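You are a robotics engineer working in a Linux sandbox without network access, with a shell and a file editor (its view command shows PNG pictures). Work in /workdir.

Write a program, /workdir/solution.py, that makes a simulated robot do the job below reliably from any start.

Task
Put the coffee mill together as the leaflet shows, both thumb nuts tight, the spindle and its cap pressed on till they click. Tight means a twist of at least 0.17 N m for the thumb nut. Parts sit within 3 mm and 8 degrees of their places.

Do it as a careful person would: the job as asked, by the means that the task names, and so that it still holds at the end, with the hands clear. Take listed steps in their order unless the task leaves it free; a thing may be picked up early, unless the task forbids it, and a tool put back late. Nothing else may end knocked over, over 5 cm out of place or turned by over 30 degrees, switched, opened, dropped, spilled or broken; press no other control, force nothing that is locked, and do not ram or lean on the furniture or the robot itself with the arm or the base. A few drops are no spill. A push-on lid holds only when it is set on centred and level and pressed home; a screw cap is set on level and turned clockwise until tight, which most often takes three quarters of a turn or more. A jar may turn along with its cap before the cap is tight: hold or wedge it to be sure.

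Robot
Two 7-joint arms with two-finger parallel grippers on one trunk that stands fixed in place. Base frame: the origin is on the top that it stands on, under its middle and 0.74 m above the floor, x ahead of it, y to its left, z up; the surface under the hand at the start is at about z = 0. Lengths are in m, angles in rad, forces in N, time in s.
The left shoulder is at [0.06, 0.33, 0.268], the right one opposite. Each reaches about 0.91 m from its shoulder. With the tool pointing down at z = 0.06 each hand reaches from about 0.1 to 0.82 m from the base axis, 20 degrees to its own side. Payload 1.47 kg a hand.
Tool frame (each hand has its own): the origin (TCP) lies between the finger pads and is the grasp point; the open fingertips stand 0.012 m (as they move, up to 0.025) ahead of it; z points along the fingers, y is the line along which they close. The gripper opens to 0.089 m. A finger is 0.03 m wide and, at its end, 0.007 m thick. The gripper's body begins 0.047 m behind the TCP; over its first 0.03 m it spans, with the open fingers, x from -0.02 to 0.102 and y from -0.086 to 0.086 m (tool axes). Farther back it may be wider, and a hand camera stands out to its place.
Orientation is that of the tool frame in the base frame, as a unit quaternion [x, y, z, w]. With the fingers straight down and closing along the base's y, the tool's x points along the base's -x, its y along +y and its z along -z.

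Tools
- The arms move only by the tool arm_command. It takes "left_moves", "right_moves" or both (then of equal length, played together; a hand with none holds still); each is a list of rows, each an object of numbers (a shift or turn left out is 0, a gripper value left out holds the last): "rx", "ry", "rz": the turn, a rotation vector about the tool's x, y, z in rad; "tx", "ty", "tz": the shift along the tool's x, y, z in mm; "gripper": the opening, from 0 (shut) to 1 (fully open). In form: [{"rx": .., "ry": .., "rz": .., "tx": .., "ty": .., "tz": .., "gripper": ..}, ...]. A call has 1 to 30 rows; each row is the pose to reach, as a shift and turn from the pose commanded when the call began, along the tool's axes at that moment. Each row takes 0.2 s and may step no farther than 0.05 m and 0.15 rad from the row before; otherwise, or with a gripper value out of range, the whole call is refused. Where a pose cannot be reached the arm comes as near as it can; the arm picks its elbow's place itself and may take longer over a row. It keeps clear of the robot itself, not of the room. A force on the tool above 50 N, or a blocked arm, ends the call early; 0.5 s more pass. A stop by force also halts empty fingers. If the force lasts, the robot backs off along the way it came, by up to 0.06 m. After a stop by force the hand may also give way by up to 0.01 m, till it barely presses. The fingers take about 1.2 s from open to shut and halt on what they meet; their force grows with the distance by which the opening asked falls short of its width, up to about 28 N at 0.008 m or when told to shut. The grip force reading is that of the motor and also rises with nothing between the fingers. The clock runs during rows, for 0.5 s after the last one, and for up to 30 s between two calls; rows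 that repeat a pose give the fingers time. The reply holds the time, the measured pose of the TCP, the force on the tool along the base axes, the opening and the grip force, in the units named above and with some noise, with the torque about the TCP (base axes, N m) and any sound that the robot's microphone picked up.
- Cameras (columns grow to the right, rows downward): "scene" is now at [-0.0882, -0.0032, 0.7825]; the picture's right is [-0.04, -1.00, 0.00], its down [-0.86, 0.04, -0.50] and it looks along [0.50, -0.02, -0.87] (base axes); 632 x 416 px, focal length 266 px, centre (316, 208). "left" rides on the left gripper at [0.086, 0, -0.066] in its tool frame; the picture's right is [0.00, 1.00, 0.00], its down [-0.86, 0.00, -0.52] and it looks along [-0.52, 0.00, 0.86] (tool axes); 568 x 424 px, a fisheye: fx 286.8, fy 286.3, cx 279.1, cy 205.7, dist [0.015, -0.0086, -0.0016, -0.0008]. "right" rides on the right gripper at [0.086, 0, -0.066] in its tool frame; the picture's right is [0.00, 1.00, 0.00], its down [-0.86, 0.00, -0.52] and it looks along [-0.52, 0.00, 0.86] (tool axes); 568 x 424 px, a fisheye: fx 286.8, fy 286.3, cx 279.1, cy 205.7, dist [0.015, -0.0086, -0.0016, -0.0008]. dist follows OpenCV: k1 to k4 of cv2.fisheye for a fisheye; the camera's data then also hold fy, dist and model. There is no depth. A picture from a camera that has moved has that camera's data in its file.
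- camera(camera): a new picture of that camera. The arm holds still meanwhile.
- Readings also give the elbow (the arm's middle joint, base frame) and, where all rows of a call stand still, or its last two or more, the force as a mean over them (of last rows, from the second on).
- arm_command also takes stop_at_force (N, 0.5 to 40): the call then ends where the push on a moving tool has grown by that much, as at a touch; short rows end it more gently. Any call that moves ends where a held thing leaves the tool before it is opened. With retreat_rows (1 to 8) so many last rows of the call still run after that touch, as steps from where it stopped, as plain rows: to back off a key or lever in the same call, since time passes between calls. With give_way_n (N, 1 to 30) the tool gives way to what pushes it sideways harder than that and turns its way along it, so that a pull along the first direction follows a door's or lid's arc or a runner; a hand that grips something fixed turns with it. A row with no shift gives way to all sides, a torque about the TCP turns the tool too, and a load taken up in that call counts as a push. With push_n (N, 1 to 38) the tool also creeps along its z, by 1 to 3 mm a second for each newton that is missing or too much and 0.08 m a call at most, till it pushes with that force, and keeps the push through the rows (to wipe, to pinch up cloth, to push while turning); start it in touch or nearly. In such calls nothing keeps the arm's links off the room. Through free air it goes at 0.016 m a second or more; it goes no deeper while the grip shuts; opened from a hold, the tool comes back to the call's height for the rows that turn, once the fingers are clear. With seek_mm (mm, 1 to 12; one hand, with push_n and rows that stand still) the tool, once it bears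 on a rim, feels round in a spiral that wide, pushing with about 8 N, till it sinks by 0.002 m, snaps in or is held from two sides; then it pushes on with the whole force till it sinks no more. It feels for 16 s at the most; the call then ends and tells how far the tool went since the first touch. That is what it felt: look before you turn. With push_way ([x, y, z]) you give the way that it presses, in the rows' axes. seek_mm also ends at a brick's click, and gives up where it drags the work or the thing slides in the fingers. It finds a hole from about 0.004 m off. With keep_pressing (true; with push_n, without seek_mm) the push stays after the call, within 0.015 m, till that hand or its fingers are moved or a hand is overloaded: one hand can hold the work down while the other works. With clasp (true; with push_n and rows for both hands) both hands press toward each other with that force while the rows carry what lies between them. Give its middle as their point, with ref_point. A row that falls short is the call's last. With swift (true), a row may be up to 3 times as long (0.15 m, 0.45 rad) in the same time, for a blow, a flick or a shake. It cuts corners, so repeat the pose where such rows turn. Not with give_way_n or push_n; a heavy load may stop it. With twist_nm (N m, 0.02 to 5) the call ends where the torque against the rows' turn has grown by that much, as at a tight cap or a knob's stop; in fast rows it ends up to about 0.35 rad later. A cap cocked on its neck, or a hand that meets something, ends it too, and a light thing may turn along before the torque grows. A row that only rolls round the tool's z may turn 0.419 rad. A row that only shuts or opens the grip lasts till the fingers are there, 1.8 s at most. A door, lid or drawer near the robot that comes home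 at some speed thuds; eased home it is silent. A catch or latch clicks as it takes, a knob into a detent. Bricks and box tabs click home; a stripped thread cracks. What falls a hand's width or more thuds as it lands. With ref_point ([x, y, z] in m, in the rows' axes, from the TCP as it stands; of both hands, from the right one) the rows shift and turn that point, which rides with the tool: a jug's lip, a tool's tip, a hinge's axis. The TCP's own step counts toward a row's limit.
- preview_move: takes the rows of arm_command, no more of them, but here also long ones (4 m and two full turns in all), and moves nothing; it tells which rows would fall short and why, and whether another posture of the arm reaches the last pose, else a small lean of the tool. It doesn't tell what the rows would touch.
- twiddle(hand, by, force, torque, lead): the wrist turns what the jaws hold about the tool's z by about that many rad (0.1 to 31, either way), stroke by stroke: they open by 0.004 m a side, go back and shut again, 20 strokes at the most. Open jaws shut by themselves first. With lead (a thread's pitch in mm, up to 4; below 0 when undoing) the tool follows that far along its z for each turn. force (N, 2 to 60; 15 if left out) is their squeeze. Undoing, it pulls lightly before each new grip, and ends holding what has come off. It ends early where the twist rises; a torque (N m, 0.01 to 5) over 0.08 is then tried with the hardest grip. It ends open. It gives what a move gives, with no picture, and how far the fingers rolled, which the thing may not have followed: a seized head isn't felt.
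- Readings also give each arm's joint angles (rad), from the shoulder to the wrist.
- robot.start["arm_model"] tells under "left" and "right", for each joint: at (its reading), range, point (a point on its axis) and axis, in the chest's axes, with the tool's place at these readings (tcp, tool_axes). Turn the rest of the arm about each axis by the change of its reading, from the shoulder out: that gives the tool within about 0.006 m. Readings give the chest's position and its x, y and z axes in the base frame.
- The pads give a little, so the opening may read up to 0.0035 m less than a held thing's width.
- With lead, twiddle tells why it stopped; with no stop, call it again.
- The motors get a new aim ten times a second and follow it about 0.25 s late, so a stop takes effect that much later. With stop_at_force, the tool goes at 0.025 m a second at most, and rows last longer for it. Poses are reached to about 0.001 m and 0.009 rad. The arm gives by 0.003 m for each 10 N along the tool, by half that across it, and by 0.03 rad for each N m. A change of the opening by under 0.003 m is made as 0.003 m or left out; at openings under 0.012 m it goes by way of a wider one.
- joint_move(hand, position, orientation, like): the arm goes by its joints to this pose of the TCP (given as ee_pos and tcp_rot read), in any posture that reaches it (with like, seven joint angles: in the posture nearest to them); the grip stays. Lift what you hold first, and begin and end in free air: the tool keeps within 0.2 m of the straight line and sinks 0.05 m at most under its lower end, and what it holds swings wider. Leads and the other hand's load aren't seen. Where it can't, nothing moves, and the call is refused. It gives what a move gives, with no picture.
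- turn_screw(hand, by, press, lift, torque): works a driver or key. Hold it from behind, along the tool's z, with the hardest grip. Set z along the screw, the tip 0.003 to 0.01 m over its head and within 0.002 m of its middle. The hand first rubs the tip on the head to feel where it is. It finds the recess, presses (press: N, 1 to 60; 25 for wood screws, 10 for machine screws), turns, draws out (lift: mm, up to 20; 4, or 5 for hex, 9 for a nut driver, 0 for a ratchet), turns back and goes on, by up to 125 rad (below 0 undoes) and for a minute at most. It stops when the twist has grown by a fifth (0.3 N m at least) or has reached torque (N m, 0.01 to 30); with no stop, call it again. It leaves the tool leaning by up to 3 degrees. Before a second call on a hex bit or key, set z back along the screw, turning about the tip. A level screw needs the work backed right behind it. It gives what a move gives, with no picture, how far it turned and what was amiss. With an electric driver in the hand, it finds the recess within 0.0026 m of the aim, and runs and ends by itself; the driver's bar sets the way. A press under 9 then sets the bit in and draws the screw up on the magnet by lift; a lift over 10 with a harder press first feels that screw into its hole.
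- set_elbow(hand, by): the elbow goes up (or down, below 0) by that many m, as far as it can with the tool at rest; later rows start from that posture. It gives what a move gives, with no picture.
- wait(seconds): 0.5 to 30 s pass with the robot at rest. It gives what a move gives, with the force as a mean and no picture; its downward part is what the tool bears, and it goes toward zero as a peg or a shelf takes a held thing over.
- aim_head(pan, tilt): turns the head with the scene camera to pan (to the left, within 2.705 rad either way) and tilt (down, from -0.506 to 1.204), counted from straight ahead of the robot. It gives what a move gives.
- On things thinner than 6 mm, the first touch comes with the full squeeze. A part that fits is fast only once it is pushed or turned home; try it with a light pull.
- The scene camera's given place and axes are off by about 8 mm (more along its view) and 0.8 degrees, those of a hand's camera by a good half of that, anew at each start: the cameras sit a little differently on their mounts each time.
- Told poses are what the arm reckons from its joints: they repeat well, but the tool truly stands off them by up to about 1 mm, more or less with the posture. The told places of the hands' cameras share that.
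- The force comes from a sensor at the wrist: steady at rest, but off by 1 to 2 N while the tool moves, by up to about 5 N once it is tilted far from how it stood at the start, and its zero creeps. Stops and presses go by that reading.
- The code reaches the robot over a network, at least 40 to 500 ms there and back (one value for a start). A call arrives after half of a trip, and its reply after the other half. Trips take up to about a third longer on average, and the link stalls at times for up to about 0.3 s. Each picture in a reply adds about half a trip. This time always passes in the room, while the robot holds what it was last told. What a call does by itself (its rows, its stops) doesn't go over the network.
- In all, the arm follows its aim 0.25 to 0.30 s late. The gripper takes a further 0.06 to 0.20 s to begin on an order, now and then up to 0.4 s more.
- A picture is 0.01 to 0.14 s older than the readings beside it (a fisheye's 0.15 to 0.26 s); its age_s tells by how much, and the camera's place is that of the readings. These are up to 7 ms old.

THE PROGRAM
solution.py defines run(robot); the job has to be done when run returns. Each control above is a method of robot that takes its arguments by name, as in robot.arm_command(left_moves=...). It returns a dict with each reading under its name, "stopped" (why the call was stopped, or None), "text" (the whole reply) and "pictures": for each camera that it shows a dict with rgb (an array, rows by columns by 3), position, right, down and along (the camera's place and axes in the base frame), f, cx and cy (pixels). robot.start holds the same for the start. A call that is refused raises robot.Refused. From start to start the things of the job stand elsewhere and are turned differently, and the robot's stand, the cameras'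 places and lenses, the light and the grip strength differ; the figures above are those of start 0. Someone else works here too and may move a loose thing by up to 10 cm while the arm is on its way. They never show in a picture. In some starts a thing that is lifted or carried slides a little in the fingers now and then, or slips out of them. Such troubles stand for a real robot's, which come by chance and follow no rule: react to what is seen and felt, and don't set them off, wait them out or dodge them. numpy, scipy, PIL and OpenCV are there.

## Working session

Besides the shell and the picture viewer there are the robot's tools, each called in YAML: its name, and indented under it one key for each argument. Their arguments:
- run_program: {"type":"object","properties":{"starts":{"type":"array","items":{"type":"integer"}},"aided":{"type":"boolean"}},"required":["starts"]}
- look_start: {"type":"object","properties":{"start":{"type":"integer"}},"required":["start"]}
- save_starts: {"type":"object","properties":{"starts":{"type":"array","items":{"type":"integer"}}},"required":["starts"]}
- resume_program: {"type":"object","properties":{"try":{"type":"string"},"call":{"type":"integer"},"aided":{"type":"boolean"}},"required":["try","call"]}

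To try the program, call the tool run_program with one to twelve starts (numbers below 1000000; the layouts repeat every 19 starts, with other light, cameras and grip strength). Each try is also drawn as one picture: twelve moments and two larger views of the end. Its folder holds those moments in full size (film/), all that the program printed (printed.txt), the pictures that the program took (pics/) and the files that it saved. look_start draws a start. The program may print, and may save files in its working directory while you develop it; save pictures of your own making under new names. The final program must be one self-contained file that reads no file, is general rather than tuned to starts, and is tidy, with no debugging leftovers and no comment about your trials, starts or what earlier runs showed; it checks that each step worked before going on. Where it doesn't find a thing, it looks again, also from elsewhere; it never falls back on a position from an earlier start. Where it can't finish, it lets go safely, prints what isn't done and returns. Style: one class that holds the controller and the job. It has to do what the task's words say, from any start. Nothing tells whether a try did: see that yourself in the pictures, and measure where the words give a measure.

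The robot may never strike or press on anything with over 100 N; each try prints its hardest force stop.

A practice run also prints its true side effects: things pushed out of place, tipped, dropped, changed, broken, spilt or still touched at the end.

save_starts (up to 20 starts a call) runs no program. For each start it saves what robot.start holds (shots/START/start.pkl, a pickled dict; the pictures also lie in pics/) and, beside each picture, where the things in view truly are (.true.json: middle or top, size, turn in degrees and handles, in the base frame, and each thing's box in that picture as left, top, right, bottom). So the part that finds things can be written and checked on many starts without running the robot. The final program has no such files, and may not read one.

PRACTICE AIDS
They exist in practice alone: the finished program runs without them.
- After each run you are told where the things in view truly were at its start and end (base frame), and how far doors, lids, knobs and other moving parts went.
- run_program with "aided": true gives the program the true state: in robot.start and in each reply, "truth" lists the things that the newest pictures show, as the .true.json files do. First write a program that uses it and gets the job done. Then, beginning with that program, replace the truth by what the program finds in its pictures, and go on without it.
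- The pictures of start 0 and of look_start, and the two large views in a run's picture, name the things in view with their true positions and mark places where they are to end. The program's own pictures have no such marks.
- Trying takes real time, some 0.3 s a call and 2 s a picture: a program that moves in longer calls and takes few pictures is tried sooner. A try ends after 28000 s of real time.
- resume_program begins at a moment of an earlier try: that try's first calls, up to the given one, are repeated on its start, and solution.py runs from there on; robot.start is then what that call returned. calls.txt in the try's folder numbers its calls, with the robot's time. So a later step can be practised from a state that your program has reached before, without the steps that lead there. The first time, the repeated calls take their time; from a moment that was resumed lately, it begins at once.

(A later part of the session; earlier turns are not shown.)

```bash
cd /workdir && cat src/e_arm.py src/f_space.py src/f_zgrips.py
```

```text
# ---------------------------------------------------------------- the robot's own body

HANDS = ("left", "right")
SIDE = {"left": 1, "right": -1}
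UPPER_ARM, FOREARM, WRIST = np.array([[52.5, 0, 293], [-77.5, 0, 342.5], [-76, 0, 247]])
JOINT_LOW = np.array([-3.05, -2.02, -3.05, -0.05, -3.05, -1.65, -3.05])
JOINT_HIGH = np.array([3.05, 2.05, 3.05, 3.15, 3.05, 3.10, 3.05])
FLANGE = turn(EZ * np.pi)
MOUNT = pose((86.4, 0, -65.9), turn(-0.5428 * EY) @ turn(EZ * np.pi / 2))
LENS_SLACK = np.array([4, 4, 4, 0.012, 0.012, 0.012])
WIDEST = 88.7

# The case's rounded edges make it seem farther from a camera than it is, by this much.
ROUNDING = pose((0, -0.3, 1.0))


def shoulder(hand):
    return np.array([60.0, 330.0 * SIDE[hand], 268.0])


def joint_signs(hand):
    return np.array([-SIDE[hand], 1, -SIDE[hand], 1, -SIDE[hand], 1, -SIDE[hand]])


def turns(axis, angles):
    return Rotation.from_rotvec(np.outer(angles, axis)).as_matrix()


def arm_frames(hand, joints):
    """For rows of joint angles: the tool's poses, and balls (middle, radius) that fill the arm."""
    q = np.atleast_2d(joints) * joint_signs(hand)
    upper = turns(EZ, q[:, 0]) @ turns(EY, q[:, 1]) @ turns(EZ, q[:, 2])
    fore = upper @ turns(EY, q[:, 3])
    last = fore @ turns(EZ, q[:, 4]) @ turns(EY, q[:, 5])
    start = shoulder(hand)
    elbow = start + upper @ UPPER_ARM
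    wrist = elbow + fore @ FOREARM
    tools = np.tile(np.eye(4), (len(q), 1, 1))
    tools[:, :3, :3] = last @ turns(EZ, q[:, 6]) @ FLANGE
    tools[:, :3, 3] = wrist + last @ WRIST
    balls = [(start + upper @ [0, 0, 220], 70), (elbow, 75), (elbow + fore @ [-70, 0, 70], 65),
             (elbow + fore @ [-77, 0, 160], 55), (elbow + fore @ [-77, 0, 250], 55), (wrist, 55),
             (wrist + last @ [-76, 0, -20], 50), (wrist + last @ [-76, 0, 50], 48)]
    return tools, np.stack([b for b, _ in balls], 1), np.array([r for _, r in balls])


def postures(hand, T):
    """All joint angles that put the tool at T, for the last joint in small steps."""
    q7 = np.tile(np.arange(-2.9, 2.91, 0.05), 2)
    branch = np.repeat([1, -1], len(q7) // 2)
    last = T[:3, :3] @ FLANGE.T @ turns(EZ, -q7)
    to_wrist = T[:3, 3] - last @ WRIST - shoulder(hand)
    a, b = length(UPPER_ARM), length(FOREARM)
    bend = (length(to_wrist) ** 2 - a * a - b * b) / (2 * a * b)
    q4 = np.arccos(np.clip(bend, -1, 1)) + angle_between(UPPER_ARM, FOREARM)
    elbow = turns(EY, q4)
    u1 = unit(UPPER_ARM + elbow @ FOREARM)
    u3 = np.cross(u1, EY)
    way, pin = unit(to_wrist), last[:, :, 1]
    shared = (way * pin).sum(1)
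    e1 = pin - shared[:, None] * way
    swivel = -shared * (elbow[:, :, 2] * u1).sum(1) / ((elbow[:, :, 2] * u3).sum(1) * length(e1) + 1e-12)
    psi = branch * np.arccos(np.clip(swivel, -1, 1))
    n = np.cos(psi)[:, None] * unit(e1) + np.sin(psi)[:, None] * np.cross(way, unit(e1))
    upper = np.stack([way, np.cross(n, way), n], 2) @ np.stack([u1, 0 * u1 + EY, u3], 1)
    rest = (upper @ elbow).transpose(0, 2, 1) @ last
    q = np.c_[np.arctan2(upper[:, 1, 2], upper[:, 0, 2]), np.arccos(np.clip(upper[:, 2, 2], -1, 1)),
              np.arctan2(upper[:, 2, 1], -upper[:, 2, 0]), q4, np.arctan2(-rest[:, 0, 1], rest[:, 1, 1]),
              np.arctan2(-rest[:, 2, 0], rest[:, 2, 2]), q7]
    q = q[(np.abs(bend) < 0.97) & (np.abs(swivel) < 1)]
    other = q * [1, -1, 1, 1, 1, 1, 1] - np.pi * np.sign(q) * [1, 0, 1, 0, 0, 0, 0]
    q = np.r_[q, other] * joint_signs(hand)
    return q[np.all((q > JOINT_LOW + 0.1) & (q < JOINT_HIGH - 0.1), 1)]


def rest_pose(hand, height=460):
    return pose((310, 325 * SIDE[hand], height), tool_axes(-SIDE[hand] * np.pi / 2))


@lru_cache(None)
def rest_joints(hand):
    q = postures(hand, rest_pose(hand))
    return q[np.argmin(q[:, 2] ** 2 + q[:, 4] ** 2 + (q[:, 5] < 0))]


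def tip_reach(opening):
    """How far the fingertips stand ahead of the TCP."""
    return np.sqrt(55 ** 2 - (opening / 2 - 9) ** 2) - 29.9


@lru_cache(None)
def gripper(opening):
    """The hand's solids in the tool frame, at an opening in whole millimetres."""
    tip, y = tip_reach(opening), opening / 2
    solids = [block((-21, 29), (-54, 54), (-80, -47), "hand"),
              block((-38, 38), (-52, 52), (-165, -80), "hand"),
              block((-60, -30), (-20, 20), (-126, -79), "hand"),
              block((72, 112), (-17, 17), (-104, -62), "hand"),
              block((30, 80), (-7, 7), (-130, -88), "hand")]
    knuckle = 56 + 0.36 * opening
    for s in (-1, 1):
        solids += [block((-15, 15), sorted((s * y, s * (y + 7))), (tip - 11, tip), "finger"),
                   block((-15, 15), sorted((s * y, s * (y + 13.5))), (tip - 39, tip - 10), "finger"),
                   block((-16, 16), sorted((s * (y + 4), s * (y + 20))), (tip - 66, tip - 39), "finger"),
                   block((-8, 8), sorted((s * (y + 18), s * (y + 36))), (tip - 75, tip - 48), "finger"),
                   block((-8, 8), sorted((s * (y + 30), s * (knuckle + 2))), (tip - 95, tip - 59), "finger")]
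    return solids


# ---------------------------------------------------------------- keeping clear

def skin(solids, gap):
    """Points on solids, near enough to each other to show where they meet others."""
    def curves(s):
        yield from creases(s, gap)
        if s.round:
            a = np.linspace(0, 2 * np.pi, max(6, int(2 * np.pi * s.half[0] / gap)), endpoint=False)
            for z in np.arange(gap - s.half[2], s.half[2], gap):
                ring = np.c_[np.cos(a), np.sin(a), 0 * a] * np.interp(z, [-s.half[2], s.half[2]], s.radii)
                yield ring + z * EZ, ring
        else:
            corners = np.array(list(itertools.product((-1, 1), repeat=3))) * s.half
            yield corners, corners
    return gathered(solids, curves)[0]


def body(solids, gap=5.0):
    points = skin(solids, gap)
    return Record(solids=list(solids), points=points, low=points.min(0), high=points.max(0))


def moved(thing, T):
    points = apply(T, thing.points)
    return Record(solids=placed(thing.solids, T), points=points, low=points.min(0), high=points.max(0))


def joined(*things):
    points = np.concatenate([thing.points for thing in things])
    return Record(solids=[s for thing in things for s in thing.solids], points=points,
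                  low=points.min(0), high=points.max(0))


@lru_cache(None)
def part_body(kind):
    return body(SHAPES[kind].solids)


@lru_cache(None)
def hand_body(opening):
    return body(gripper(opening), 9.0)


def clearance(thing, poses, obstacles, enough=25.0):
    """The least gap, up to enough, between a body at any of the poses and the obstacles."""
    points = np.concatenate([apply(T, thing.points) for T in poses])
    low, high = points.min(0) - enough, points.max(0) + enough
    gap, near = enough, []
    for o in obstacles:
        if np.all(o.low < high) and np.all(o.high > low):
            close = points[np.all((points > o.low - enough) & (points < o.high + enough), 1)]
            if len(close):
                gap = min(gap, -depth_in_any(o.solids, close).max())
            near.append(o.points[np.all((o.points > low) & (o.points < high), 1)])
    if near and gap > 0:
        near = np.concatenate(near)
        near = np.concatenate([apply(inverse(T), near) for T in poses])
        near = near[np.all((near > thing.low - enough) & (near < thing.high + enough), 1)]
        if len(near):
            gap = min(gap, -depth_in_any(thing.solids, near).max())
    return gap


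def line(A, B, gap=12.0):
    """Poses along the straight way from A to B."""
    step = step_between(A, B)
    count = int(max(length(step[:3]), 100 * length(step[3:])) / gap) + 2
    return [nudged(A, share * step) for share in np.linspace(0, 1, count)]


def way_out(load, T, height, obstacles):
    """A free pose, at this height or T's own, that a hand gets to straight from T; or None.

    Where it must, the way slants: away from the robot's own frame if that is near, else toward it.
    """
    feet = [(T[:3, 3] - foot) * [1, 1, 0] for foot in (*map(shoulder, HANDS), -20 * EX)]
    away = min(feet, key=length)
    for by in (0, 35, 80) if length(away) < 260 else (0, -35):
        free = shifted(T, max(0, height - T[2, 3]) * EZ + by * unit(away))
        if clearance(load, [free], obstacles, 16) >= 16:
            gap = clearance(load, line(T, free, 20)[1:], obstacles, 3)
            if gap >= 3 or gap > clearance(load, [T], obstacles, 3):
                return free
    return None


def column(hand, margin=0):
    """An arm's foot and shoulder, with a margin round them."""
    solids = [tube((0, 15), 66, "robot"), tube((15, 170), 54 + min(1.2 * margin, 54), "robot"),
              tube((170, 345 + margin), 66 + margin, "robot"), block((-115, -40), (-32, 32), (10, 100), "robot")]
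    return body(placed(solids, pose(shoulder(hand) * [1, 1, 0])), 25)


def other_hand(hand):
    return HANDS[1 - HANDS.index(hand)]


def slabs(*spans):
    return [body([block(*span, "room")], 2000) for span in spans]


MAST = body([tube((0, 85), 51, "robot"), block((-110, 70), (-27, 27), (80, 111), "robot"),
             block((-70, 12), (-20, 20), (110, 800), "robot")], 12)
FRAME = [*map(column, HANDS), MAST]

# The robot keeps each arm a little off its own column and well off the other's.
KEEP_OFF = {hand: [column(hand, 8), column(other_hand(hand), 63), MAST] for hand in HANDS}
FLOOR = slabs(((-900, 1500), (-1500, 1500), (-300, 0)))

# What stands around the table, counted from its middle: the far wall, the left wall with its
# window and sill, and the things on the counter to the right.
SURROUNDINGS = slabs(((400, 1500), (-1500, 1500), (0, 1500)), ((-50, 500), (600, 1500), (0, 1500)),
                     ((-1200, 500), (600, 1500), (0, 240)), ((-1200, 500), (690, 1500), (0, 1500)),
                     ((-1200, 10), (548, 700), (160, 245)), ((-1200, 500), (-1500, -690), (0, 320)))

# Places on the left half of the table to look at, each with the camera's side and slant in degrees.
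MAIN_PLACES = (90, 160, 20, 12), (400, 200, 180, 12), (480, 380, 180, 12), (280, 400, 0, 12)
FAR_PLACES = (60, 480, -20, 35), (620, 330, 180, 30), (-30, 170, -20, 35), (300, 60, 90, 20), (330, 520, -90, 25)
# ---------------------------------------------------------------- ways to hold a part

LEANS = (0, 9, 14, -14, 19, 25, -25, 35, -35, 45, -45, -55)


def turnings(kind):
    """The turns that leave a part as it is: about its own z and, for the plain rod, end over end."""
    step, middle = 15 if SHAPES[kind].round else 180 if kind == "bridge" else 360, pose(SHAPES[kind].middle)
    flips = [middle @ spin(EY * a) @ inverse(middle) for a in ((0, np.pi) if kind == "spindle" else (0,))]
    return [flip @ spin(EZ * a * DEG) for flip in flips for a in range(0, 360, step)]


def rest_tilts(kind, from_below):
    """The tilts at which a part may be set down; one that is upside down is righted by stages."""
    return (90,) if kind == "spindle" else (75, 90, 120) if from_below else (0, 90)


@lru_cache(None)
def grips(kind, from_below=False):
    """Tool poses in a part's frame that close across its waist, the best ones first.

    Each has its pivot: a frame between the pads, with the part's z and the fingers closing along y.
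    """
    width, low, high = CONE_FOOT if from_below and kind == "cone" else WAISTS[kind]
    tip, span = tip_reach(width), high - low
    waist = np.outer(np.linspace(low, high, 49), EZ)
    flip = pose((low + high) * EZ, turn(np.pi * EY)) if from_below else np.eye(4)
    heights = [low - 3, low - 1.5, *(high - d for d in (48, 36, 27, 20, 15, 12, 9, 7, 5.5) if d < span), low]
    sides = np.arange(0, 360, {"crank": 30, "drawer": 180}.get(kind, 360)) * DEG
    lengthwise = itertools.product(sides, LEANS, heights, (0, 10, -10), [0])
    crosswise = itertools.product(sides, (65, -65, 78, -78, 90, -90, 104, -104), [(low + high) / 2], (0, 10, -10),
                                  {min(width / 2 - 1.5, 7), 2})
    found = []
    for side, lean, height, aside, depth in (*lengthwise, *crosswise):
        G = flip @ pose(height * EZ, tool_axes(side, lean * DEG)) @ pose((aside * np.sign(lean), 0, depth - tip))
        x, _, z = apply(inverse(G), waist).T
        between = (np.abs(x) < 14) & (z < tip + 0.01) & (z > tip - 36)
        overlap = span * between.mean()
        if (overlap >= min(5.0, 0.9 * span) and (lean or not aside) and (span < 12 or height >= low)
                and clearance(hand_body(round(width + 2)), [G], [part_body(kind)], 1) > 0.2):
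            firmness = min(overlap + max(0, low - height), 30)
            cost = (0.25 * bool(lean) + abs(lean) / 25 + 0.015 * abs(aside) + 5 / firmness
                    + 0.4 * abs(np.sin(side)) + 0.2 * (depth == 2))
            found.append(Record(pose=G, width=width, side=side, lean=lean, cost=cost, from_below=from_below,
                                pivot=pose(waist[between].mean(0), turn(side * EZ))))
    return sorted(found, key=lambda g: g.cost)


def likely_hole(aims, landings, spread):
    """Where to try next, after a part aimed at some points has landed on a rim at others.

    The hole is near the first aim but under none of the landings, and since rims are rounded a part
    sinks the deeper the nearer to the hole it lands.
    """
    spots = grid(4, 0.2) + aims[0]

    def caught(at):
        return 0.85 * np.exp(-(length((spots - at)[:, :2]) / 0.65) ** 4)

    odds = (1 + length((spots - aims[0]) / [0.9, 0.55, 1] / spread) ** 2 / 6) ** -4
    for aim, at in zip(aims, landings):
        odds *= (1 - caught(at)) * (1 - 0.5 * caught(aim))
    heights = landings[:, 2]
    misses = heights - 0.65 * np.minimum(length((spots[:, None] - landings)[..., :2]), 3)
    odds *= 0.2 + np.exp(len(heights) * (heights.var() - misses.var(1)) / (2 * 0.38 ** 2))
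    return max(spots[odds >= 0.05 * odds.max()], key=lambda spot: odds @ caught(spot))
```

```bash
cd /workdir && cat src/g_motion.py
```

```text
class Trouble(Exception):
    """A step did not go as it should."""


class NoWay(Trouble):
    """The arm cannot get there."""


class MillAssembler:
    """Drives the robot and puts the coffee mill together."""

    def __init__(self, robot):
        self.robot = robot
        self.now = robot.start
        self.mount = dict.fromkeys(HANDS, MOUNT)
        self.wood = {}
        self.chance = np.random.default_rng(0)
        self.room = FLOOR
        self.fixtures = []
        self.boards = []
        self.stands = []
        self.unseen = slabs(((-100, 900), (-900, 900), (0, 150)))
        self.barred = []
        self.case = None
        self.case_in_doubt = False
        self.loose = []
        self.last_seen = {}
        self.doubts = []
        self.set_aside = set()
        self.built = {}
        self.held = dict.fromkeys(HANDS)
        self.busy = HANDS[0]
        self.snapped = False

    # ------------------------------------------------------------ readings and plain moves

    def call(self, control, **arguments):
        """Uses a control, and heeds what was heard and whether a held part is still there."""
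        try:
            reply = getattr(self.robot, control)(**arguments)
        except self.robot.Refused as refusal:
            raise NoWay(str(refusal)) from None
        if "left_ee_pos" not in reply:
            return reply
        self.now, heard = reply, str(reply.get("heard"))
        self.snapped |= "snap" in heard or "click" in heard
        if "pop" in heard:
            self.snapped = False
            for name in {"spindle", "cap"} & set(self.built):
                self.built[name].home = False
        for hand, part in self.held.items():
            if part and (self.opening(hand) < part.grip.width - 5 or "left the tool" in str(reply["stopped"])):
                self.held[hand] = None
                self.last_seen[part.kind] = self.tool(hand)[:3, 3]
                self.set_fingers(hand, part.grip.width + 4)
                raise Trouble("the " + part.kind + " slipped out of the fingers")
        return reply

    def tool(self, hand):
        return pose(1000 * np.array(self.now[hand + "_ee_pos"]),
                    Rotation.from_quat(self.now[hand + "_tcp_rot"]).as_matrix())

    def joints(self, hand):
        return np.array(self.now[hand + "_joint angles"])

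    def opening(self, hand):
        return 1000 * self.now[hand + "_opening"]

    def force(self, hand):
        return np.array(self.now[hand + "_ft_force"])

    def is_at(self, hand, goal, within=3.0):
        step = step_between(self.tool(hand), goal)
        return length(step[:3]) < within and length(step[3:]) < 0.03

    def follow(self, hand, poses, **options):
        """Moves through poses, one to a row where they are near enough; tells whether it got to the last."""
        way = [self.tool(hand)]
        for T in poses:
            step = step_between(way[-1], T)
            count = int(max(length(step[:3]) / 40, length(step[3:]) / 0.12)) + 1
            way += [nudged(way[-1], step * (k + 1) / count) for k in range(count)]
        for first in range(1, len(way), 30):
            stretch = way[first:first + 30]
            rows = [dict(zip(("tx", "ty", "tz", "rx", "ry", "rz"), step_between(self.tool(hand), T).tolist()))
                    for T in stretch]
            reply = self.call("arm_command", **{hand + "_moves": rows}, **options)
            if "out of reach" in reply["text"] and not self.is_at(hand, stretch[-1], 1.8):
                self.barred.append((hand, stretch[-1]))
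            if reply["stopped"] or not self.is_at(hand, stretch[-1], 5):
                return False
        return True

    def glide(self, hand, goal, pace=35.0, **options):
        """Moves straight to goal by pace millimetres a row."""
        return self.follow(hand, line(self.tool(hand), goal, pace)[1:], **options)

    def lift(self, hand, by, pace=20.0, **options):
        return self.glide(hand, shifted(self.tool(hand), by * EZ), pace, **options)

    def set_fingers(self, hand, opening):
        self.call("arm_command", **{hand + "_moves": [{"gripper": float(np.clip(opening / WIDEST, 0, 1))}]})

    # ------------------------------------------------------------ ways through the room

    def mill(self, without=()):
        """The case and the parts on it, as obstacles."""
        if self.case is None:
            return []
        return [moved(part_body("case"), self.case)] + [
            moved(part_body(part.kind), self.case @ part.pose)
            for name, part in self.built.items() if name not in without]

    def loose_bodies(self, without=()):
        return [moved(part_body(p.kind), p.pose) for p in self.loose if not any(p is w for w in without)]

    def things(self, without=()):
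        """All that stands on the table."""
        return [*self.fixtures, *FRAME, *self.mill(), *self.loose_bodies(without)]

    def obstacles(self, hand, without=(), parked=True):
        """What a hand has to keep off, with the other arm at its rest or else where it now is."""
        other = other_hand(hand)
        tools, balls, radii = arm_frames(other, rest_joints(other) if parked else self.joints(other))
        balls = [*zip(balls[0], radii + 25), *((apply(tools[0], at), 75) for at in ((0, 0, -45), (50, 0, -95)))]
        arm = body([tube((-r, r), r, "robot", frame=pose(at)) for at, r in balls], 60)
        return [*self.room, *self.unseen, *self.fixtures, *KEEP_OFF[hand], *self.mill(), arm,
                *self.loose_bodies(without)]

    def arm_is_clear(self, hand, joints, obstacles):
        """Which rows of joint angles keep the arm off the obstacles and off its own foot."""
        _, balls, radii = arm_frames(hand, joints)
        own = KEEP_OFF[hand][0]
        clear = np.all(depth_in_any(own.solids, balls[:, 4:]) < -radii[4:], 1)
        low, high = balls.min((0, 1)) - 90, balls.max((0, 1)) + 90
        for o in obstacles:
            if o is not own and np.all(o.low < high) and np.all(o.high > low):
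                clear &= np.all(depth_in_any(o.solids, balls) < -radii - 8, 1)
        return clear

    def is_barred(self, hand, T):
        """Whether the hand has lately failed to get to a pose like this."""
        return any(h == hand and length(step_between(B, T) / np.repeat([60, 0.4], 3)) < 1 for h, B in self.barred)

    def posture(self, hand, poses, obstacles):
        """The best joint angles at the first pose from which the arm can go on through the others.

        Gives them with their awkwardness, or None.
        """
        later = cost = None
        for T in poses[::-1]:
            q = [] if self.is_barred(hand, T) else postures(hand, T)
            q = q[self.arm_is_clear(hand, q, obstacles)] if len(q) else q
            if not len(q):
                return None
            tight = np.maximum(0, 0.45 - np.minimum(q - JOINT_LOW, JOINT_HIGH - q))
            own = 0.5 * q[:, 2] ** 2 + 0.25 * q[:, 4] ** 2 + 12 * (tight ** 2).sum(1) + 1.5 * (q[:, 5] < 0)
            own = own / len(poses)
            if later is not None:
                change = length(q[:, None] - later)
                own += np.min(np.where(change < 1.3, 0.3 * change ** 2 + cost, np.inf), 1)
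            later, cost = q, own
        best = np.argmin(cost + 0.02 * length(later - self.joints(hand)))
        return Record(joints=later[best], cost=cost[best]) if np.isfinite(cost[best]) else None

    def load(self, hand):
        """The hand and what it holds, as one body in the tool's frame."""
        own, part = hand_body(round(self.opening(hand))), self.held[hand]
        return joined(own, moved(part_body(part.kind), part.hold)) if part else own

    def swing_is_clear(self, hand, start, end, obstacles, gap=15):
        """Whether a swing of the joints keeps clear, and keeps near the straight way as joint_move demands."""
        way = np.linspace(start, end, int(np.abs(end - start).max() / 0.08) + 3)
        tools = arm_frames(hand, way)[0]
        places = tools[:, :3, 3]
        stray = length(places[:, None] - np.linspace(places[0], places[-1], 20)).min(1).max()
        return (stray < 190 and places[:, 2].min() > places[[0, -1], 2].min() - 45
                and self.arm_is_clear(hand, way[1:], obstacles).all()
                and clearance(self.load(hand), tools, obstacles, gap) >= gap)

    def swing_to(self, hand, goal, joints):
        try:
            reply = self.call("joint_move", hand=hand, position=(goal[:3, 3] / 1000).tolist(),
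                              orientation=Rotation.from_matrix(goal[:3, :3]).as_quat().tolist(),
                              like=joints.tolist())
        except NoWay:
            return False
        if reply["stopped"]:
            raise Trouble("the arm met something on its way")
        return True

    def route(self, hand, start, end, obstacles, tries):
        """Joint angles to swing through from start to end: straight, or by a waypoint drawn by chance."""
        if not tries:
            return [end] if self.swing_is_clear(hand, start, end, obstacles) else None
        for spread in np.linspace(0.3, 1.5, tries):
            middle = start + self.chance.uniform(0.15, 0.85) * (end - start)
            T = arm_frames(hand, middle)[0][0]
            by = spread * self.chance.normal(size=4)
            at = np.minimum(T[:3, 3] + [80 * by[0] + 30, 70 * by[1], 60 * abs(by[2])], [900, 900, 520])
            via = postures(hand, pose(at, turn(0.7 * by[3] * EZ) @ T[:3, :3]))
            via = via[self.arm_is_clear(hand, via, obstacles)] if len(via) else via
            if len(via):
                via = via[np.argmin(length(via - middle))]
                if (self.swing_is_clear(hand, via, end, obstacles)
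                        and self.swing_is_clear(hand, start, via, obstacles)):
                    return [via, end]
        return None

    def travel(self, hand, goal, then=()):
        """Takes the hand over everything to goal, in a posture that also suits the poses after it."""
        self.park(other_hand(hand))
        self.busy = hand
        if not (self.cross(hand, goal, then) or self.cross(hand, rest_pose(hand)) and self.cross(hand, goal, then)):
            self.barred.append((hand, goal))
            raise NoWay("no way for the arm")

    def cross(self, hand, goal, then=()):
        """Rises no more than it must, swings across and comes down."""
        obstacles, load = self.obstacles(hand, parked=False), self.load(hand)
        for tries, height in itertools.product((0, 14), (0, 100, 140, 180, 220, 260, 300, 350)):
            here, joints = self.tool(hand), self.joints(hand)
            end = way_out(load, goal, height, obstacles)
            start = None if end is None else way_out(load, here, height, obstacles)
            plan = start is not None and self.posture(hand, [*line(end, goal, 80)[:-1], goal, *then], obstacles)
            if not plan:
                continue
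            risen = joints[None] if self.is_at(hand, start) else np.r_[postures(hand, start), [joints + 1]]
            stops = self.route(hand, risen[np.argmin(length(risen - joints))], plan.joints, obstacles, tries)
            if not stops:
                continue
            if not self.is_at(hand, start):
                self.glide(hand, start)
                if not self.swing_is_clear(hand, self.joints(hand), stops[0], obstacles, 8):
                    continue
            if (all(self.swing_to(hand, arm_frames(hand, via)[0][0], via) for via in stops[:-1])
                    and self.swing_to(hand, end, plan.joints)):
                return self.is_at(hand, goal) or self.glide(hand, goal)
        return False

    def park(self, hand, height=460):
        rest = rest_pose(hand, height)
        if self.is_at(hand, rest, 10) or self.cross(hand, rest):
            return
        self.rise(hand)
        self.draw_in(hand)
        if not self.cross(hand, rest):
            raise NoWay("no way for the arm to its rest")

    def rise(self, hand):
        """Takes a hand straight up over the mill's height, as far as nothing is above it."""
        height = self.tool(hand)[2, 3]
        if height < 230:
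            self.lift(hand, 230 - height, stop_at_force=15)

    def draw_in(self, hand):
        """Brings the hand straight toward its shoulder, away from whatever it stands near."""
        T = self.tool(hand)
        out = (T[:3, 3] - shoulder(hand)) * [1, 1, 0]
        T[:3, 3] = shoulder(hand) * [1, 1, 0] + 250 * unit(out) + max(T[2, 3], 300) * EZ
        self.glide(hand, T)

    # ------------------------------------------------------------ taking pictures

    def look(self, hand):
        self.call("wait", seconds=0.5)
        view = make_view(self.call("camera", camera=hand)["pictures"][hand], hand)
        view.tool, view.wood = self.tool(hand), self.wood.get(hand)
        view.camera = view.tool @ self.mount[hand]
        view.blinds = placed(gripper(round(self.opening(hand))), view.tool)
        del view.blinds[1:5]
        return view

    def vantage(self, hand, target, distance, heading, slant, apart=(), subject=()):
        """A tool pose from which the camera sees target, as near as may be to the wished direction.

        heading is the side of the target on which the camera stands and slant its angle from
        straight above; apart lists directions that have been looked from already.
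        """
        obstacles, load = self.obstacles(hand), self.load(hand)
        screens = [s for thing in self.things(subject) for s in thing.solids if depth_in(s, target) < -12]
        options = []
        for turned, tipped, far in itertools.product(np.arange(-180, 180, 20) * DEG,
                                                     np.array([0, -15, 15, -30]) * DEG, (1, 1.2, 1.5, 2)):
            way = np.sin(slant + tipped) * level_way(heading + turned) + np.cos(slant + tipped) * EZ
            alike = sum(max(0, 0.7 - angle_between(way, other)) for other in apart)
            cost = 0.5 * abs(turned) + 2 * abs(tipped) + 3 * (far - 1) + 8 * alike
            options.append((cost, way * distance * far, tool_axes(heading + turned, slant + tipped - 31 * DEG)))
        best = None
        for cost, offset, axes in sorted(options, key=lambda o: o[0]):
            if best and cost > best[0]:
                break
            T = pose(target + offset - axes @ MOUNT[:3, 3], axes)
            if clearance(load, [T, shifted(T, 40 * EZ), shifted(T, 90 * EZ)], obstacles, 17) < 17:
                continue
            plan = self.posture(hand, [T], obstacles)
            if plan and not hidden(screens, target[None], target + offset)[0]:
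                if best is None or cost + plan.cost < best[0]:
                    best = cost + plan.cost, T

    def look_at(self, hand, target, distance, heading, slant=31 * DEG, earlier=(), subject=()):
        """A view of a point, in a list that is empty if the hand gets to no place to look from."""
        target = np.asarray(target, float)
        apart = [view.camera[:3, 3] - target for view in earlier]
        for _ in range(3):
            T = self.vantage(hand, target, distance, heading, slant, apart, subject)
            if T is None:
                break
            with suppress(NoWay):
                self.travel(hand, T)
                return [self.look(hand)]
        return []
```

```bash
cd /workdir && cat src/k_handle.py src/j_search.py
```

```text
    # ------------------------------------------------------------ planning a grip

    def site(self, hand, kind, T, way_in, spare, turns=None, without=()):
        """A place where a hand is to close on a part or let it go.

        way_in lists the shifts through which the hand comes, spare the openings beyond the waist
        that it may have, and turns the changes of the part's pose that do as well.
        """
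        return Record(hand=hand, pose=T, way_in=way_in, spare=spare, turns=turns or turnings(kind), reach={},
                      obstacles=self.obstacles(hand, without))

    def upright_site(self, hand, kind, T, rise, spare=(9, 5), **options):
        way_in = [h * EZ for h in np.linspace(rise, 0, int(rise / 14) + 2)]
        return self.site(hand, kind, T, way_in, spare, **options)

    def place_site(self, hand, name, without=()):
        step = STEPS[name]
        if name != "drawer":
            return self.upright_site(hand, step.kind, self.seat(name), step.way + HOVER, without=without)
        way_in = [self.case[:3, :3] @ (0, HALF_OUT - out, up)
                  for out, up in ((ALL_OUT, 60), (ALL_OUT, 30), (ALL_OUT, 0), (68, 0), (HALF_OUT, 0))]
        return self.site(hand, name, self.drawer_at(HALF_OUT), way_in, (9,), without=without)

    def rest_site(self, hand, part, spot, tilt):
        """A site just over a spot, for the part at this tilt and turned any way."""
        thing, poses = SHAPES[part.kind], []
        for side in {tilt, -tilt}:
            T = spin(EY * side * DEG) @ pose(-thing.middle)
            T[2, 3] += 3 - apply(T, thing.hull)[:, 2].min()
            poses += [pose(spot, turn(EZ * a * DEG)) @ T for a in range(0, 360, 15)]
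        return self.upright_site(hand, part.kind, poses[0], 45, (12, 7), without=[part],
                                 turns=[inverse(poses[0]) @ T for T in poses])

    def seat(self, name):
        """The pose in which a part is to sit."""
        return self.case @ (self.built["crank"].pose @ GRIP_SEAT if name == "grip" else STEPS[name].pose)

    def drawer_at(self, out, up=0.0, aside=0.0):
        return self.case @ shifted(STEPS["drawer"].pose, (aside, -out, up))

    def stance(self, site, grip):
        """The best way to stand at a site with this grip, or None."""
        def reached(T):
            poses = [shifted(T, by) for by in (site.way_in[0] + 70 * EZ, site.way_in[0], 0 * EZ)]
            return T[2, 2] < (0.1 if T[2, 3] > 70 else -0.5) and self.posture(site.hand, poses, site.obstacles)

        goals = [site.pose @ turned @ grip.pose for turned in site.turns]
        if (grip.side, grip.lean) not in site.reach:
            plans = map(reached, goals)
            site.reach[grip.side, grip.lean] = sorted((plan.cost, k) for k, plan in enumerate(plans) if plan)
        best = None
        for awkward, k in site.reach[grip.side, grip.lean]:
            if best and best.cost < awkward + 0.12:
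                break
            poses = [shifted(goals[k], by) for by in site.way_in]
            for extra in site.spare:
                opening = round(grip.width + extra)
                load = hand_body(opening)
                if clearance(load, poses[-1:], site.obstacles, 1) < 0.4:
                    continue
                gap = clearance(load, poses, site.obstacles[1:], 8)
                cost = awkward + 0.8 / (max(gap, 0) + 0.6) + 0.04 * (site.spare[0] - extra)
                if (gap >= 0.4 and (best is None or cost < best.cost) and reached(goals[k])
                        and any(way_out(load, poses[0], h, site.obstacles) is not None for h in (220, 300))):
                    best = Record(cost=cost, turn=site.turns[k], opening=opening, goal=goals[k], first=poses[0])
                if gap > 3:
                    break
        return best

    def plan(self, part, target, choices=None, without=()):
        """The hand and grip with which a part is best taken from where it lies to a site, or None."""
        best = None
        for rank, hand in enumerate(sorted(HANDS, key=lambda h: length(shoulder(h) - part.pose[:3, 3]))):
            source = self.upright_site(hand, part.kind, part.pose, 55, (14, 9, 6), without=without)
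            site = target(hand)
            for grip in choices or grips(part.kind):
                cost = grip.cost + 0.4 * rank
                if best and best.cost < cost + 0.3:
                    break
                pick = self.stance(source, grip)
                place = pick and self.stance(site, grip)
                if place and (best is None or cost + pick.cost + place.cost < best.cost):
                    best = Record(cost=cost + pick.cost + place.cost, hand=hand, grip=grip, pick=pick,
                                  end=site.pose @ place.turn, spot=None)
        return best

    def ground(self, points):
        """The height of the table or board under points."""
        over = [np.all(np.abs(apply(inverse(T), points)[..., :2]) < BOARD.half[:2], -1) for T in self.boards]
        return 2 * BOARD.half[2] * np.any([np.zeros(np.shape(points)[:-1], bool), *over], 0)

    def drawer_path(self):
        """The drawer at places along its way into the case."""
        return [self.drawer_at(out, 0.5) for out in np.linspace(ALL_OUT, 0, 6)]

    def free_spots(self, part):
        """Flat, free places within easy reach where a part could be set down, the best ones first."""
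        things, thing = self.things(), SHAPES[part.kind]
        if "drawer" not in self.built:
            things += [moved(part_body("drawer"), T) for T in self.drawer_path()]
        spots = apply(self.table, grid((320, 520), 20))
        gaps = spatial.cKDTree(np.concatenate([t.points[:, :2] for t in things])).query(spots[:, :2])[0]
        gaps -= length(thing.hull - thing.middle).max()
        reach = np.min([length(spots - shoulder(hand) * [1, 1, 0]) for hand in HANDS], 0)
        tall = [s for t in (*self.room, *self.fixtures[:1], *FRAME) for s in t.solids]
        cramped = np.maximum(0, 160 + depth_in_any(tall, spots + 200 * EZ))
        cost = (length(spots - part.pose[:3, 3]) / 250 + np.abs(reach - 300) / 100 + 40 / np.clip(gaps, 1, 60)
                + np.maximum(0, 190 - length(spots - self.case[:3, 3])) / 50 + cramped / 30)
        x, y, _ = apply(inverse(self.leaflet), spots).T
        cost[(gaps < 8) | (spots[:, 0] < 120) | (x > -50) & (np.abs(y) < 280)] = np.inf
        spots[:, 2] = self.ground(spots)
        for _ in range(6):
            spot = spots[np.argmin(cost)]
            if np.isfinite(cost.min()):
                yield spot
            cost[length(spots - spot) < 90] = np.inf

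    def drags(self, part):
        """Shifts by which a part could slide into the open, the best ones first; it is not to roll."""
        things, own = self.things([part]), part_body(part.kind)
        rims = np.concatenate([t.points for t in things])
        rims = spatial.cKDTree(rims[rims[:, 2] > apply(part.pose, own.points)[:, 2].min() + 3, :2])
        solids = [s for t in (*things, *self.room[1:]) for s in t.solids]
        raised, found = shifted(part.pose, 2 * EZ), []
        least = min(clearance(own, [raised], things, 1), 0) - 1
        for heading, distance in itertools.product(range(0, 360, 10), (25, 50, 75, 100)):
            way = level_way(heading * DEG)
            if clearance(own, line(raised, shifted(raised, distance * way), 8), things, 1) > least:
                end = middle_of(part) + distance * way
                room = min(rims.query(end[:2])[0] / 35, 1) + min(-depth_in_any(solids, end + 65 * EZ) / 100, 1)
                rolling, upsetting = abs(np.cross(part.pose[:3, 2], way)[2]), part.pose[:3, 2] @ way
                found.append((distance / 400 + 0.5 * rolling + 0.1 * upsetting - room, distance * way))
        return [shift for _, shift in sorted(found, key=lambda item: item[0])]

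    def plan_aside(self, part, name=None, without=()):
        """A plan to set a part down on a free spot, as near to upright as can be.

        With the name of its step, the spot is one from which it is easily taken on to its seat.
        """
        up, plans = part.pose[2, 2], []
        for tilt in rest_tilts(part.kind, up < -0.5):
            for spot in self.free_spots(part) if up < 0.5 or not tilt else ():
                plan = self.plan(part, lambda hand: self.rest_site(hand, part, spot, tilt),
                                 grips(part.kind, up < -0.5), without)
                if plan:
                    there = Record(kind=part.kind, pose=shifted(plan.end, -3 * EZ))
                    onward = name and not tilt and self.plan(there, lambda hand: self.place_site(hand, name, [part]))
                    plan.spot, plan.onward = spot, onward.cost if onward else 20
                    if not name or tilt or plan.onward < 2:
                        return plan
                    plans.append(plan)
            if plans:
                return min(plans, key=lambda plan: plan.cost + plan.onward)
        return None

    def moves(self, name, part):
        """What could be moved next, the best first: the part to its seat, or it or another out of the way."""
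        def straight(*without):
            return self.plan(part, lambda hand: self.place_site(hand, name, [part, *without]), without=without)

        others = [p for p in self.loose if p is not part]
        near = [p for p in others if length(middle_of(p) - middle_of(part)) < 100]
        if name == "drawer":
            gaps = [clearance(part_body(name), self.drawer_path(), [moved(part_body(p.kind), p.pose)], 60)
                    for p in others]
            yield from ((p, self.plan_aside(p), None) for p, gap in zip(others, gaps) if gap < 5)
            near += [p for p, gap in zip(others, gaps) if gap < 60]
        direct = straight()
        aside = (not direct or direct.cost > 4.5) and self.plan_aside(part, name)
        if direct and not (aside and aside.onward < direct.cost - 1.5):
            yield part, direct, name
        elif not direct:
            yield from ((p, self.plan_aside(p), None) for p in near if straight(p))
        yield part, aside, None
        if straight(*near) or self.plan_aside(part, without=near):
            yield from ((p, self.plan_aside(p), None) for p in sorted(near, key=lambda p: p.kind in self.set_aside))
    # ------------------------------------------------------------ searching

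    def scan(self, hand, places):
        """Views from above of places on the hand's side of the table."""
        return [view for x, y, heading, slant in places for view in self.look_at(
            hand, (x, y * SIDE[hand], 0), 320, heading * DEG * SIDE[hand], slant * DEG)]

    def survey(self):
        """Finds the room, the case, the boards and the parts."""
        self.case, self.fixtures, self.boards, self.stands, self.loose = None, [], [], [], []
        for hand in HANDS:
            self.draw_in(hand)
        view = self.overview()
        self.find_room(view)
        self.case = self.spot_case(view)
        views = []
        for hand in HANDS:
            views += self.study_case(hand) + self.scan(hand, MAIN_PLACES)
        self.refine_room(views)
        self.find_opening(views)
        self.learn_wood(views)
        self.find_boards(views)
        self.find_parts(views)
        self.unseen = []

    def look_round(self, point, distance, slant, count, subject=()):
        """Views of a point from different sides, by the hand that is nearer to it."""
        views = []
        for hand in sorted(HANDS, key=lambda h: length(shoulder(h) - point) + 400 * bool(self.held[h])):
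            while len(views) < count:
                heading = heading_of(point - shoulder(hand)) + (-0.9, 0.9, 2.5)[len(views) % 3]
                more = self.look_at(hand, point, distance, heading, slant * DEG, views, subject)
                if not more:
                    break
                views += more
        return views

    def lose(self, part):
        self.loose = [p for p in self.loose if p is not part]
        self.last_seen[part.kind] = middle_of(part)

    def doubt(self, part):
        """Makes it less likely that what was taken for a part is taken for it again."""
        self.doubts.append((part.kind, middle_of(part)))
        part.sure = False

    def fetch(self, name):
        """The loose part for a step; one that is missing is sought where it last was, then everywhere."""
        kind, views = STEPS[name].kind, []
        for places in (None, MAIN_PLACES, FAR_PLACES):
            if any(p.kind == kind for p in self.loose):
                break
            if places:
                views += [view for hand in HANDS for view in self.scan(hand, places)]
            elif kind in self.last_seen:
                views += self.look_round(self.last_seen[kind] * [1, 1, 0], 300, 22, 2)
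            if views:
                known = len(self.loose)
                self.find_parts(views)
                for part in self.loose[known:]:
                    part.sure = False
        parts = [p for p in self.loose if p.kind == kind]
        if not parts:
            self.doubts.clear()
            raise Trouble("the " + kind + " was not found")
        return min(parts, key=lambda p: (not p.level, length(middle_of(p) - self.case[:3, 3])))

    def inspect(self, part):
        """Looks at a part from near by, to learn for sure what it is and how it lies."""
        at = middle_of(part)
        views = self.look_round(at, 150 + 1.5 * length(SHAPES[part.kind].hull).max(), 35, 3, [part])
        self.lose(part)
        found = [self.settle(part.kind, part.pose, views), *self.on_stands([part.kind], views)]
        stuff = SHAPES[part.kind].solids[0].stuff
        alike = {kind for kind in self.missing() if SHAPES[kind].round and SHAPES[kind].solids[0].stuff == stuff}
        for kind in sorted(alike | {part.kind}):
            found += [self.match(kind, at, views, tilts) for tilts in ((0,), odd_tilts(kind))]
        print("  inspected", [(p.kind, round(p.score, 2), round(angle_between(p.pose[:3, 2], EZ) / DEG)) for p in found])
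        best = max(found, key=lambda p: p.score + 0.1 * (p.kind == part.kind))
        best.sure = True
        self.admit([best], 0.45)
        if best.score <= 0.45:
            self.doubt(part)
```

```bash
cd /workdir && sed -n 1,260p src/l_work.py
```

```text
    # ------------------------------------------------------------ taking and setting down

    def locate(self, part, view):
        """Brings a part's pose up to date from the view before the grip; tells whether it is still there."""
        thing, before = SHAPES[part.kind], part.pose
        about = 1e-4 if thing.round else 0.05
        if part.level:
            shifts = grid(1 if part.kind == "spindle" else 3, 1)
            scores = rating([view], part.kind, before, shifts, 1.0) - 0.01 * length(shifts)
            part.pose = fit([view], thing, shifted(before, shifts[np.argmax(scores)]), sliding(2, about), (3, 2)).pose
        else:
            part.pose = fit([view, *part.views], thing, before, [2, 2, 2, 0.1, 0.1, about], (3, 2)).pose
        score = rating([view], part.kind, part.pose)[0]
        part.pose = part.pose if part.level else self.rested(part.kind, part.pose)
        off = step_between(before, part.pose)
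        print("  located", part.kind, off[:3], round(score, 2), round(part.score, 2))
        return score > min(0.45, 0.45 * part.score) and length(off[:3]) < 3.5 and length(off[3:]) < 0.1

    def close_in(self, hand, goal):
        """Comes down to goal, slowly at the end; tells whether nothing was in the way."""
        if self.glide(hand, shifted(goal, 30 * EZ)):
            self.follow(hand, [shifted(goal, h * EZ) for h in (25, 20, 15, 11, 7, 3.5, 0)], stop_at_force=6)
        return self.is_at(hand, goal, 1.8)

    def take(self, part, plan, step):
        """Picks a part up, to fit it in a step or, with none, to set it aside."""
        hand, width = plan.hand, plan.grip.width
        self.set_fingers(hand, plan.pick.opening)
        self.travel(hand, plan.pick.first, [plan.pick.goal])
        part.sure = False
        if not self.locate(part, self.look(hand)):
            self.lose(part)
            raise Trouble("the " + part.kind + " is no longer where it was")
        goal = part.pose @ plan.pick.turn @ plan.grip.pose
        if not self.close_in(hand, goal):
            self.barred.append((hand, goal))
            raise Trouble("something is in the way of the " + part.kind)
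        self.set_fingers(hand, 0)
        off = step_between(goal, self.tool(hand))
        print("  grasp off", off[:3], "opening", round(self.opening(hand), 1), width)
        if not width - 4 < self.opening(hand) < width + 2.5:
            self.set_fingers(hand, plan.pick.opening)
            self.doubt(part)
            raise Trouble("the fingers did not close on the " + part.kind)
        self.lose(part)
        held = self.held[hand] = Record(
            kind=part.kind, grip=plan.grip, hold=inverse(plan.grip.pose @ pose(off[:3] * [1, 0, 1])),
            exact=part.level, origin=part.pose @ plan.pick.turn, step=step, spot=plan.spot, tries=0)
        held.view = self.look(hand)
        if not self.lift(hand, 55, 14):
            raise Trouble("the " + part.kind + " caught on something")

    def refit_hold(self, hand, view):
        """Sees how the part truly sits between the fingers; tells whether it has slid or swung in them."""
        held = self.held[hand]
        thing, pivot, T = SHAPES[held.kind], held.grip.pivot, view.tool @ held.hold
        about = 0.04 if held.kind == "crank" else 1e-4
        slack = [0.8, 0.5, 0.4, 1e-4, 0.008, about] if held.exact else [1.5, 0.5, 1, 1e-4, 0.03, about]
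        near = fit([view], thing, T, slack, (4, 3, 2), pivot=pivot).pose
        shifts = (grid((1 if held.exact else 5, 7), 1)[:, [0, 2, 1]] - 5 * EZ) @ (T @ pivot)[:3, :3].T
        swings = [T @ pivot @ spin(a * DEG * EY) @ inverse(pivot) for a in (0, -4, 4, -8, 8, -13, 13, -18, 18)]
        rough = best_match([view], thing, swings, shifts, 1.0)
        far = fit([view], thing, rough, [1, 0.5, 2, 1e-4, 0.05, about], (3, 2, 2), pivot=pivot).pose
        holds = inverse(view.tool) @ np.array([near, far])
        now, at_first = (np.diff([rating([v], held.kind, v.tool @ H)[0] for H in holds])[0] for v in (view, held.view))
        print("  in hand", *[step_between(T, F)[[0, 1, 2, 4, 5]] * [1, 1, 1, 57, 57] for F in (near, far)], round(now, 2), round(at_first, 2))
        slid = at_first < 0.05 and now > (0.1 if held.tries > 1 else 0.15 + 0.5 * abs(step_between(T, far)[4]))
        if slid:
            held.hold, held.exact, held.view = holds[1], False, view
            held.grip = Record(**{**vars(held.grip), "pose": inverse(held.hold)})
        else:
            step = step_between(held.hold, holds[0])
            trust = np.clip(length(step[:3]) / 2 - 0.3, 0.25, 1) if held.exact else 1
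            held.hold = nudged(held.hold, trust * step)
        return slid

    def lower(self, hand, goal, rims=(0,), up=EZ, force=3.0, beyond=3.0, pace=1.3):
        """Goes down to goal and a little beyond, slowly near the rims, till it touches; gives the height left."""
        def height():
            return (self.tool(hand) - goal)[:3, 3] @ up

        heights = [height()]
        while heights[-1] > -beyond:
            heights.append(heights[-1] - (pace if any(-3.5 < heights[-1] - rim < 6 for rim in rims) else 3.5))
        self.follow(hand, [shifted(goal, h * up) for h in heights[1:]], stop_at_force=force)
        return height()

    def let_go(self, hand, opening, rise):
        self.held[hand] = None
        self.set_fingers(hand, opening)
        self.lift(hand, rise)

    def put_away(self, hand):
        """Sets whatever a hand holds down on a free spot, as near to upright as can be, or else where it was."""
        held = self.held[hand]
        part = Record(kind=held.kind, pose=self.tool(hand) @ held.hold, score=0.0, views=[], level=False, sure=False)
        tilts = *rest_tilts(held.kind, held.grip.from_below), 180 * held.grip.from_below
        spots = [spot for spot in (held.spot, *self.free_spots(part)) if spot is not None]
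        sites = [self.rest_site(hand, part, spot, tilt) for tilt, spot in itertools.product(tilts, spots)]
        sites.append(self.upright_site(hand, held.kind, shifted(held.origin, 3 * EZ), 45, (12, 6), turns=[np.eye(4)]))
        for site in sites:
            stance = self.stance(site, held.grip)
            if stance:
                self.travel(hand, stance.first, [stance.goal])
                self.lower(hand, site.pose @ stance.turn @ inverse(held.hold), (-3, 3), force=2.5, beyond=7)
                part.pose = self.tool(hand) @ held.hold
                self.loose.append(part)
                self.set_aside.add(part.kind)
                return self.let_go(hand, stance.opening, 50)
        raise Trouble("there is no free spot for the " + held.kind)

    def drag_out(self, part):
        """Draws a part that no grip gets at into the open, under the shut fingertips; tells whether it could."""
        things, hull = self.things([part]), apply(part.pose, SHAPES[part.kind].hull)
        top = hull[hull[:, 2] > hull[:, 2].max() - 1].mean(0)
        touches = []
        for heading, lean in itertools.product(range(0, 360, 30), (0, 20, -20, 35)):
            axes = tool_axes(heading * DEG, lean * DEG)
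            points = hand_body(0).points @ axes.T
            touches.append(pose(top - points[points[:, 2] < points[:, 2].min() + 0.5].mean(0), axes))
        touches = [T for T in touches if clearance(hand_body(0), line(T, shifted(T, 45 * EZ)), things, 2) >= 2]
        for shift in self.drags(part)[:8]:
            free = [T for T in touches if clearance(hand_body(0), line(T, shifted(T, shift)), things, 2) >= 2]
            with suppress(NoWay):
                hand, k = self.approach([[shifted(T, by) for by in (45 * EZ, 10 * EZ, shift)] for T in free], 0)
                part.sure = False
                if self.lower(hand, free[k], (0, 4), beyond=5) > -4.5:
                    self.lift(hand, -2, 1)
                    self.glide(hand, shifted(self.tool(hand), shift), 5, stop_at_force=12)
                    part.pose = shifted(part.pose, (self.tool(hand) - free[k])[:3, 3] * [1, 1, 0])
                print("  dragged", shift, self.tool(hand)[:3, 3] - free[k][:3, 3])
                self.lift(hand, 45)
                return True
        return False

    # ------------------------------------------------------------ fitting parts to the case

    def mill_solids(self, hand, view, without=()):
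        """The parts on the case and in the hand, which may hide things from a view."""
        held = self.held[hand]
        solids = [s for o in self.mill(without)[1:] for s in o.solids]
        return solids + (placed(SHAPES[held.kind].solids, view.tool @ held.hold) if held else [])

    def refit_case(self, hand, view):
        found = fit([view], SHAPES["case"], self.case, sliding(2, 0.01), (4, 2, 2), self.mill_solids(hand, view))
        print("  case", step_between(self.case, found.pose)[[0, 1, 5]] * [1, 1, 57], round(found.support, 2))
        if found.support < 0.28:
            self.case_in_doubt = True
            raise Trouble("the case is not where it was")
        self.case = found.pose

    def find_case_again(self):
        views = self.look_round(self.case[:3, 3] + 60 * EZ, 330, 22, 2)
        if not views:
            raise Trouble("no place to look at the case from")
        poses = [self.case @ spin(EZ * a * DEG) for a in range(-44, 45, 4)]
        rough = best_match(views, SHAPES["case"], poses, grid(110, 4), 1.5)
        self.case = fit(views, SHAPES["case"], rough, sliding(4, 0.05), (4, 3, 2)).pose
        self.case_in_doubt = False

    def fit_crank(self, views, others):
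        """Finds which way the crank points, as it turns freely on the spindle."""
        droop = BARE_DROOP if "cap" in self.to_do() else CAPPED_DROOP
        poses = [self.case @ hanging_crank(a * DEG, droop) for a in range(-40, 41, 2)]
        rough = best_match(views, SHAPES["crank"], poses, np.zeros((1, 3)), 1.0)
        return fit(views, SHAPES["crank"], rough, [0.3, 0.3, 0.5, 1e-4, 0.01, 0.04], (3, 2), others, HUB)

    def feel_in(self, hand, name, goal, up, spread):
        """Lowers the held part to goal, and tells whether it is on.

        Where the part rubs it is pushed a little harder; where it lands on a rim it is tried again
        where the hole most likely is. The grip goes gently, since the crank levers on the cap.
        """
        across = unit(goal[:3, 1] - (goal[:3, 1] @ up) * up)
        axes = np.c_[np.cross(across, up), across, up]
        rims, (force, pace) = STEPS[name].rims, (2.5, 0.8) if name == "grip" else (3.0, 1.3)

        def place():
            return (self.tool(hand) - goal)[:3, 3] @ axes

        aim, landings, left, pushes, undone = np.zeros(3), [], 0, 0, self.to_do()
        for _ in range(16):
            left = self.lower(hand, shifted(goal, axes @ aim), [*rims, left], up, force, pace=pace)
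            print("  poke", aim[:2], place()[:2], round(left, 1), self.force(hand) @ axes, self.snapped)
            if left < 4 or self.snapped and name in PRESSES:
                return True
            if self.to_do() != undone or self.is_barred(hand, goal):
                break
            if pushes > 2 and left < rims[-2] - 7:
                return True
            if left < rims[0] and np.abs(rims[:-1] - left).min() > 3.6 and pushes < 3:
                self.glide(hand, shifted(self.tool(hand), -min(8, left - 1) * up), pace, stop_at_force=2.2 * force)
                aim, pushes = place() * [1, 1, 0], pushes + 1
                continue
            landings = [(a, p) for a, p in landings if abs(p[2] - left) < 4.5] + [(aim, place())]
            aim = likely_hole(*map(np.array, zip(*landings)), spread)
            self.follow(hand, [shifted(goal, axes @ (place() + 2 * EZ)),
                               shifted(goal, axes @ (aim + (left + 4) * EZ))], stop_at_force=5)
        return False

    def press(self, hand, forces):
        """Pushes straight down, harder each time, till something clicks home."""
        for force in forces:
            if not self.snapped:
                self.lift(hand, -4 - 0.4 * force, 0.8, stop_at_force=force)
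                print("  pressed", force, self.snapped, self.force(hand))

    def thread_on(self, hand, name, stance):
        """Brings the held part down onto its seat and lets it go there."""
        held, way = self.held[hand], STEPS[name].way

        def goal(height=0.0):
            return self.seat(name) @ pose(height * EZ) @ stance.turn @ inverse(held.hold)

        self.travel(hand, goal(way + HOVER), [goal()])
        view = self.look(hand)
        self.refit_case(hand, view)
        if self.refit_hold(hand, view):
            return
        if name == "grip":
            crank = self.fit_crank([view], self.mill_solids(hand, view, ["crank"]))
            print("  crank", step_between(self.case @ hanging_crank(0, CAPPED_DROOP), crank.pose) * [1, 1, 1, 57, 57, 57], round(crank.support, 2))
            self.built["crank"].pose = inverse(self.case) @ crank.pose
        self.snapped = False
        self.follow(hand, [goal(way + h) for h in (15, 11, 7)], stop_at_force=5)
        up = self.seat(name)[:3, 2]
        if not self.feel_in(hand, name, goal(), up, held.tries * (1 if held.exact else 1.5)):
            left = (self.tool(hand) - goal())[:3, 3] @ up
            self.glide(hand, shifted(self.tool(hand), (way + HOVER - left) * up), 10)
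            raise Trouble("the " + held.kind + " would not go on")
        if name in PRESSES:
            self.press(hand, PRESSES[name])
        clicked = self.snapped
        self.last_seen[held.kind] = self.seat(name)[:3, 3]
        above = SHAPES[held.kind].hull[:, 2].max() - held.grip.pivot[2, 3]
        self.let_go(hand, stance.opening, max(way + 10, above + 25))
        if self.check_seat(name, [self.look(hand)]) and name in PRESSES:
            self.built[name].home = clicked

    def check_seat(self, name, views):
        """Takes a part as built in if the views show it on its seat, and tells whether they do."""
        kind, seat = STEPS[name].kind, self.seat(name)
        others = [s for o in self.mill() for s in o.solids]
        if name == "crank":
            found = self.fit_crank(views, others)
            seat = found.pose
        else:
            about = 1e-4 if SHAPES[kind].round else 0.03
            found = fit(views, SHAPES[kind], seat, [0.7, 0.7, 1, 0.01, 0.01, about], (4, 3, 2), others)
        print("  seated", step_between(self.seat(name), found.pose)[[0, 1, 2, 4, 5]] * [1, 1, 1, 57, 57], round(found.support, 2), found.count)
        if found.support > 0.3:
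            self.built[name] = Record(kind=kind, pose=inverse(self.case) @ seat, home=kind not in (*PRESSES, "nut"))
        return found.support > 0.3

    def slide_drawer_in(self, hand, stance):
        """Sets the drawer's far edge on the case's ledge, slides it half in and lets it go."""
        held, edge = self.held[hand], pose(SHAPES["drawer"].hull[:, 0].max() * EX)

        def goal(out, up, aside=0.0):
            dip = np.interp(out, (ALL_OUT - 35, ALL_OUT - 18), (0, 1.5 * DEG))
```

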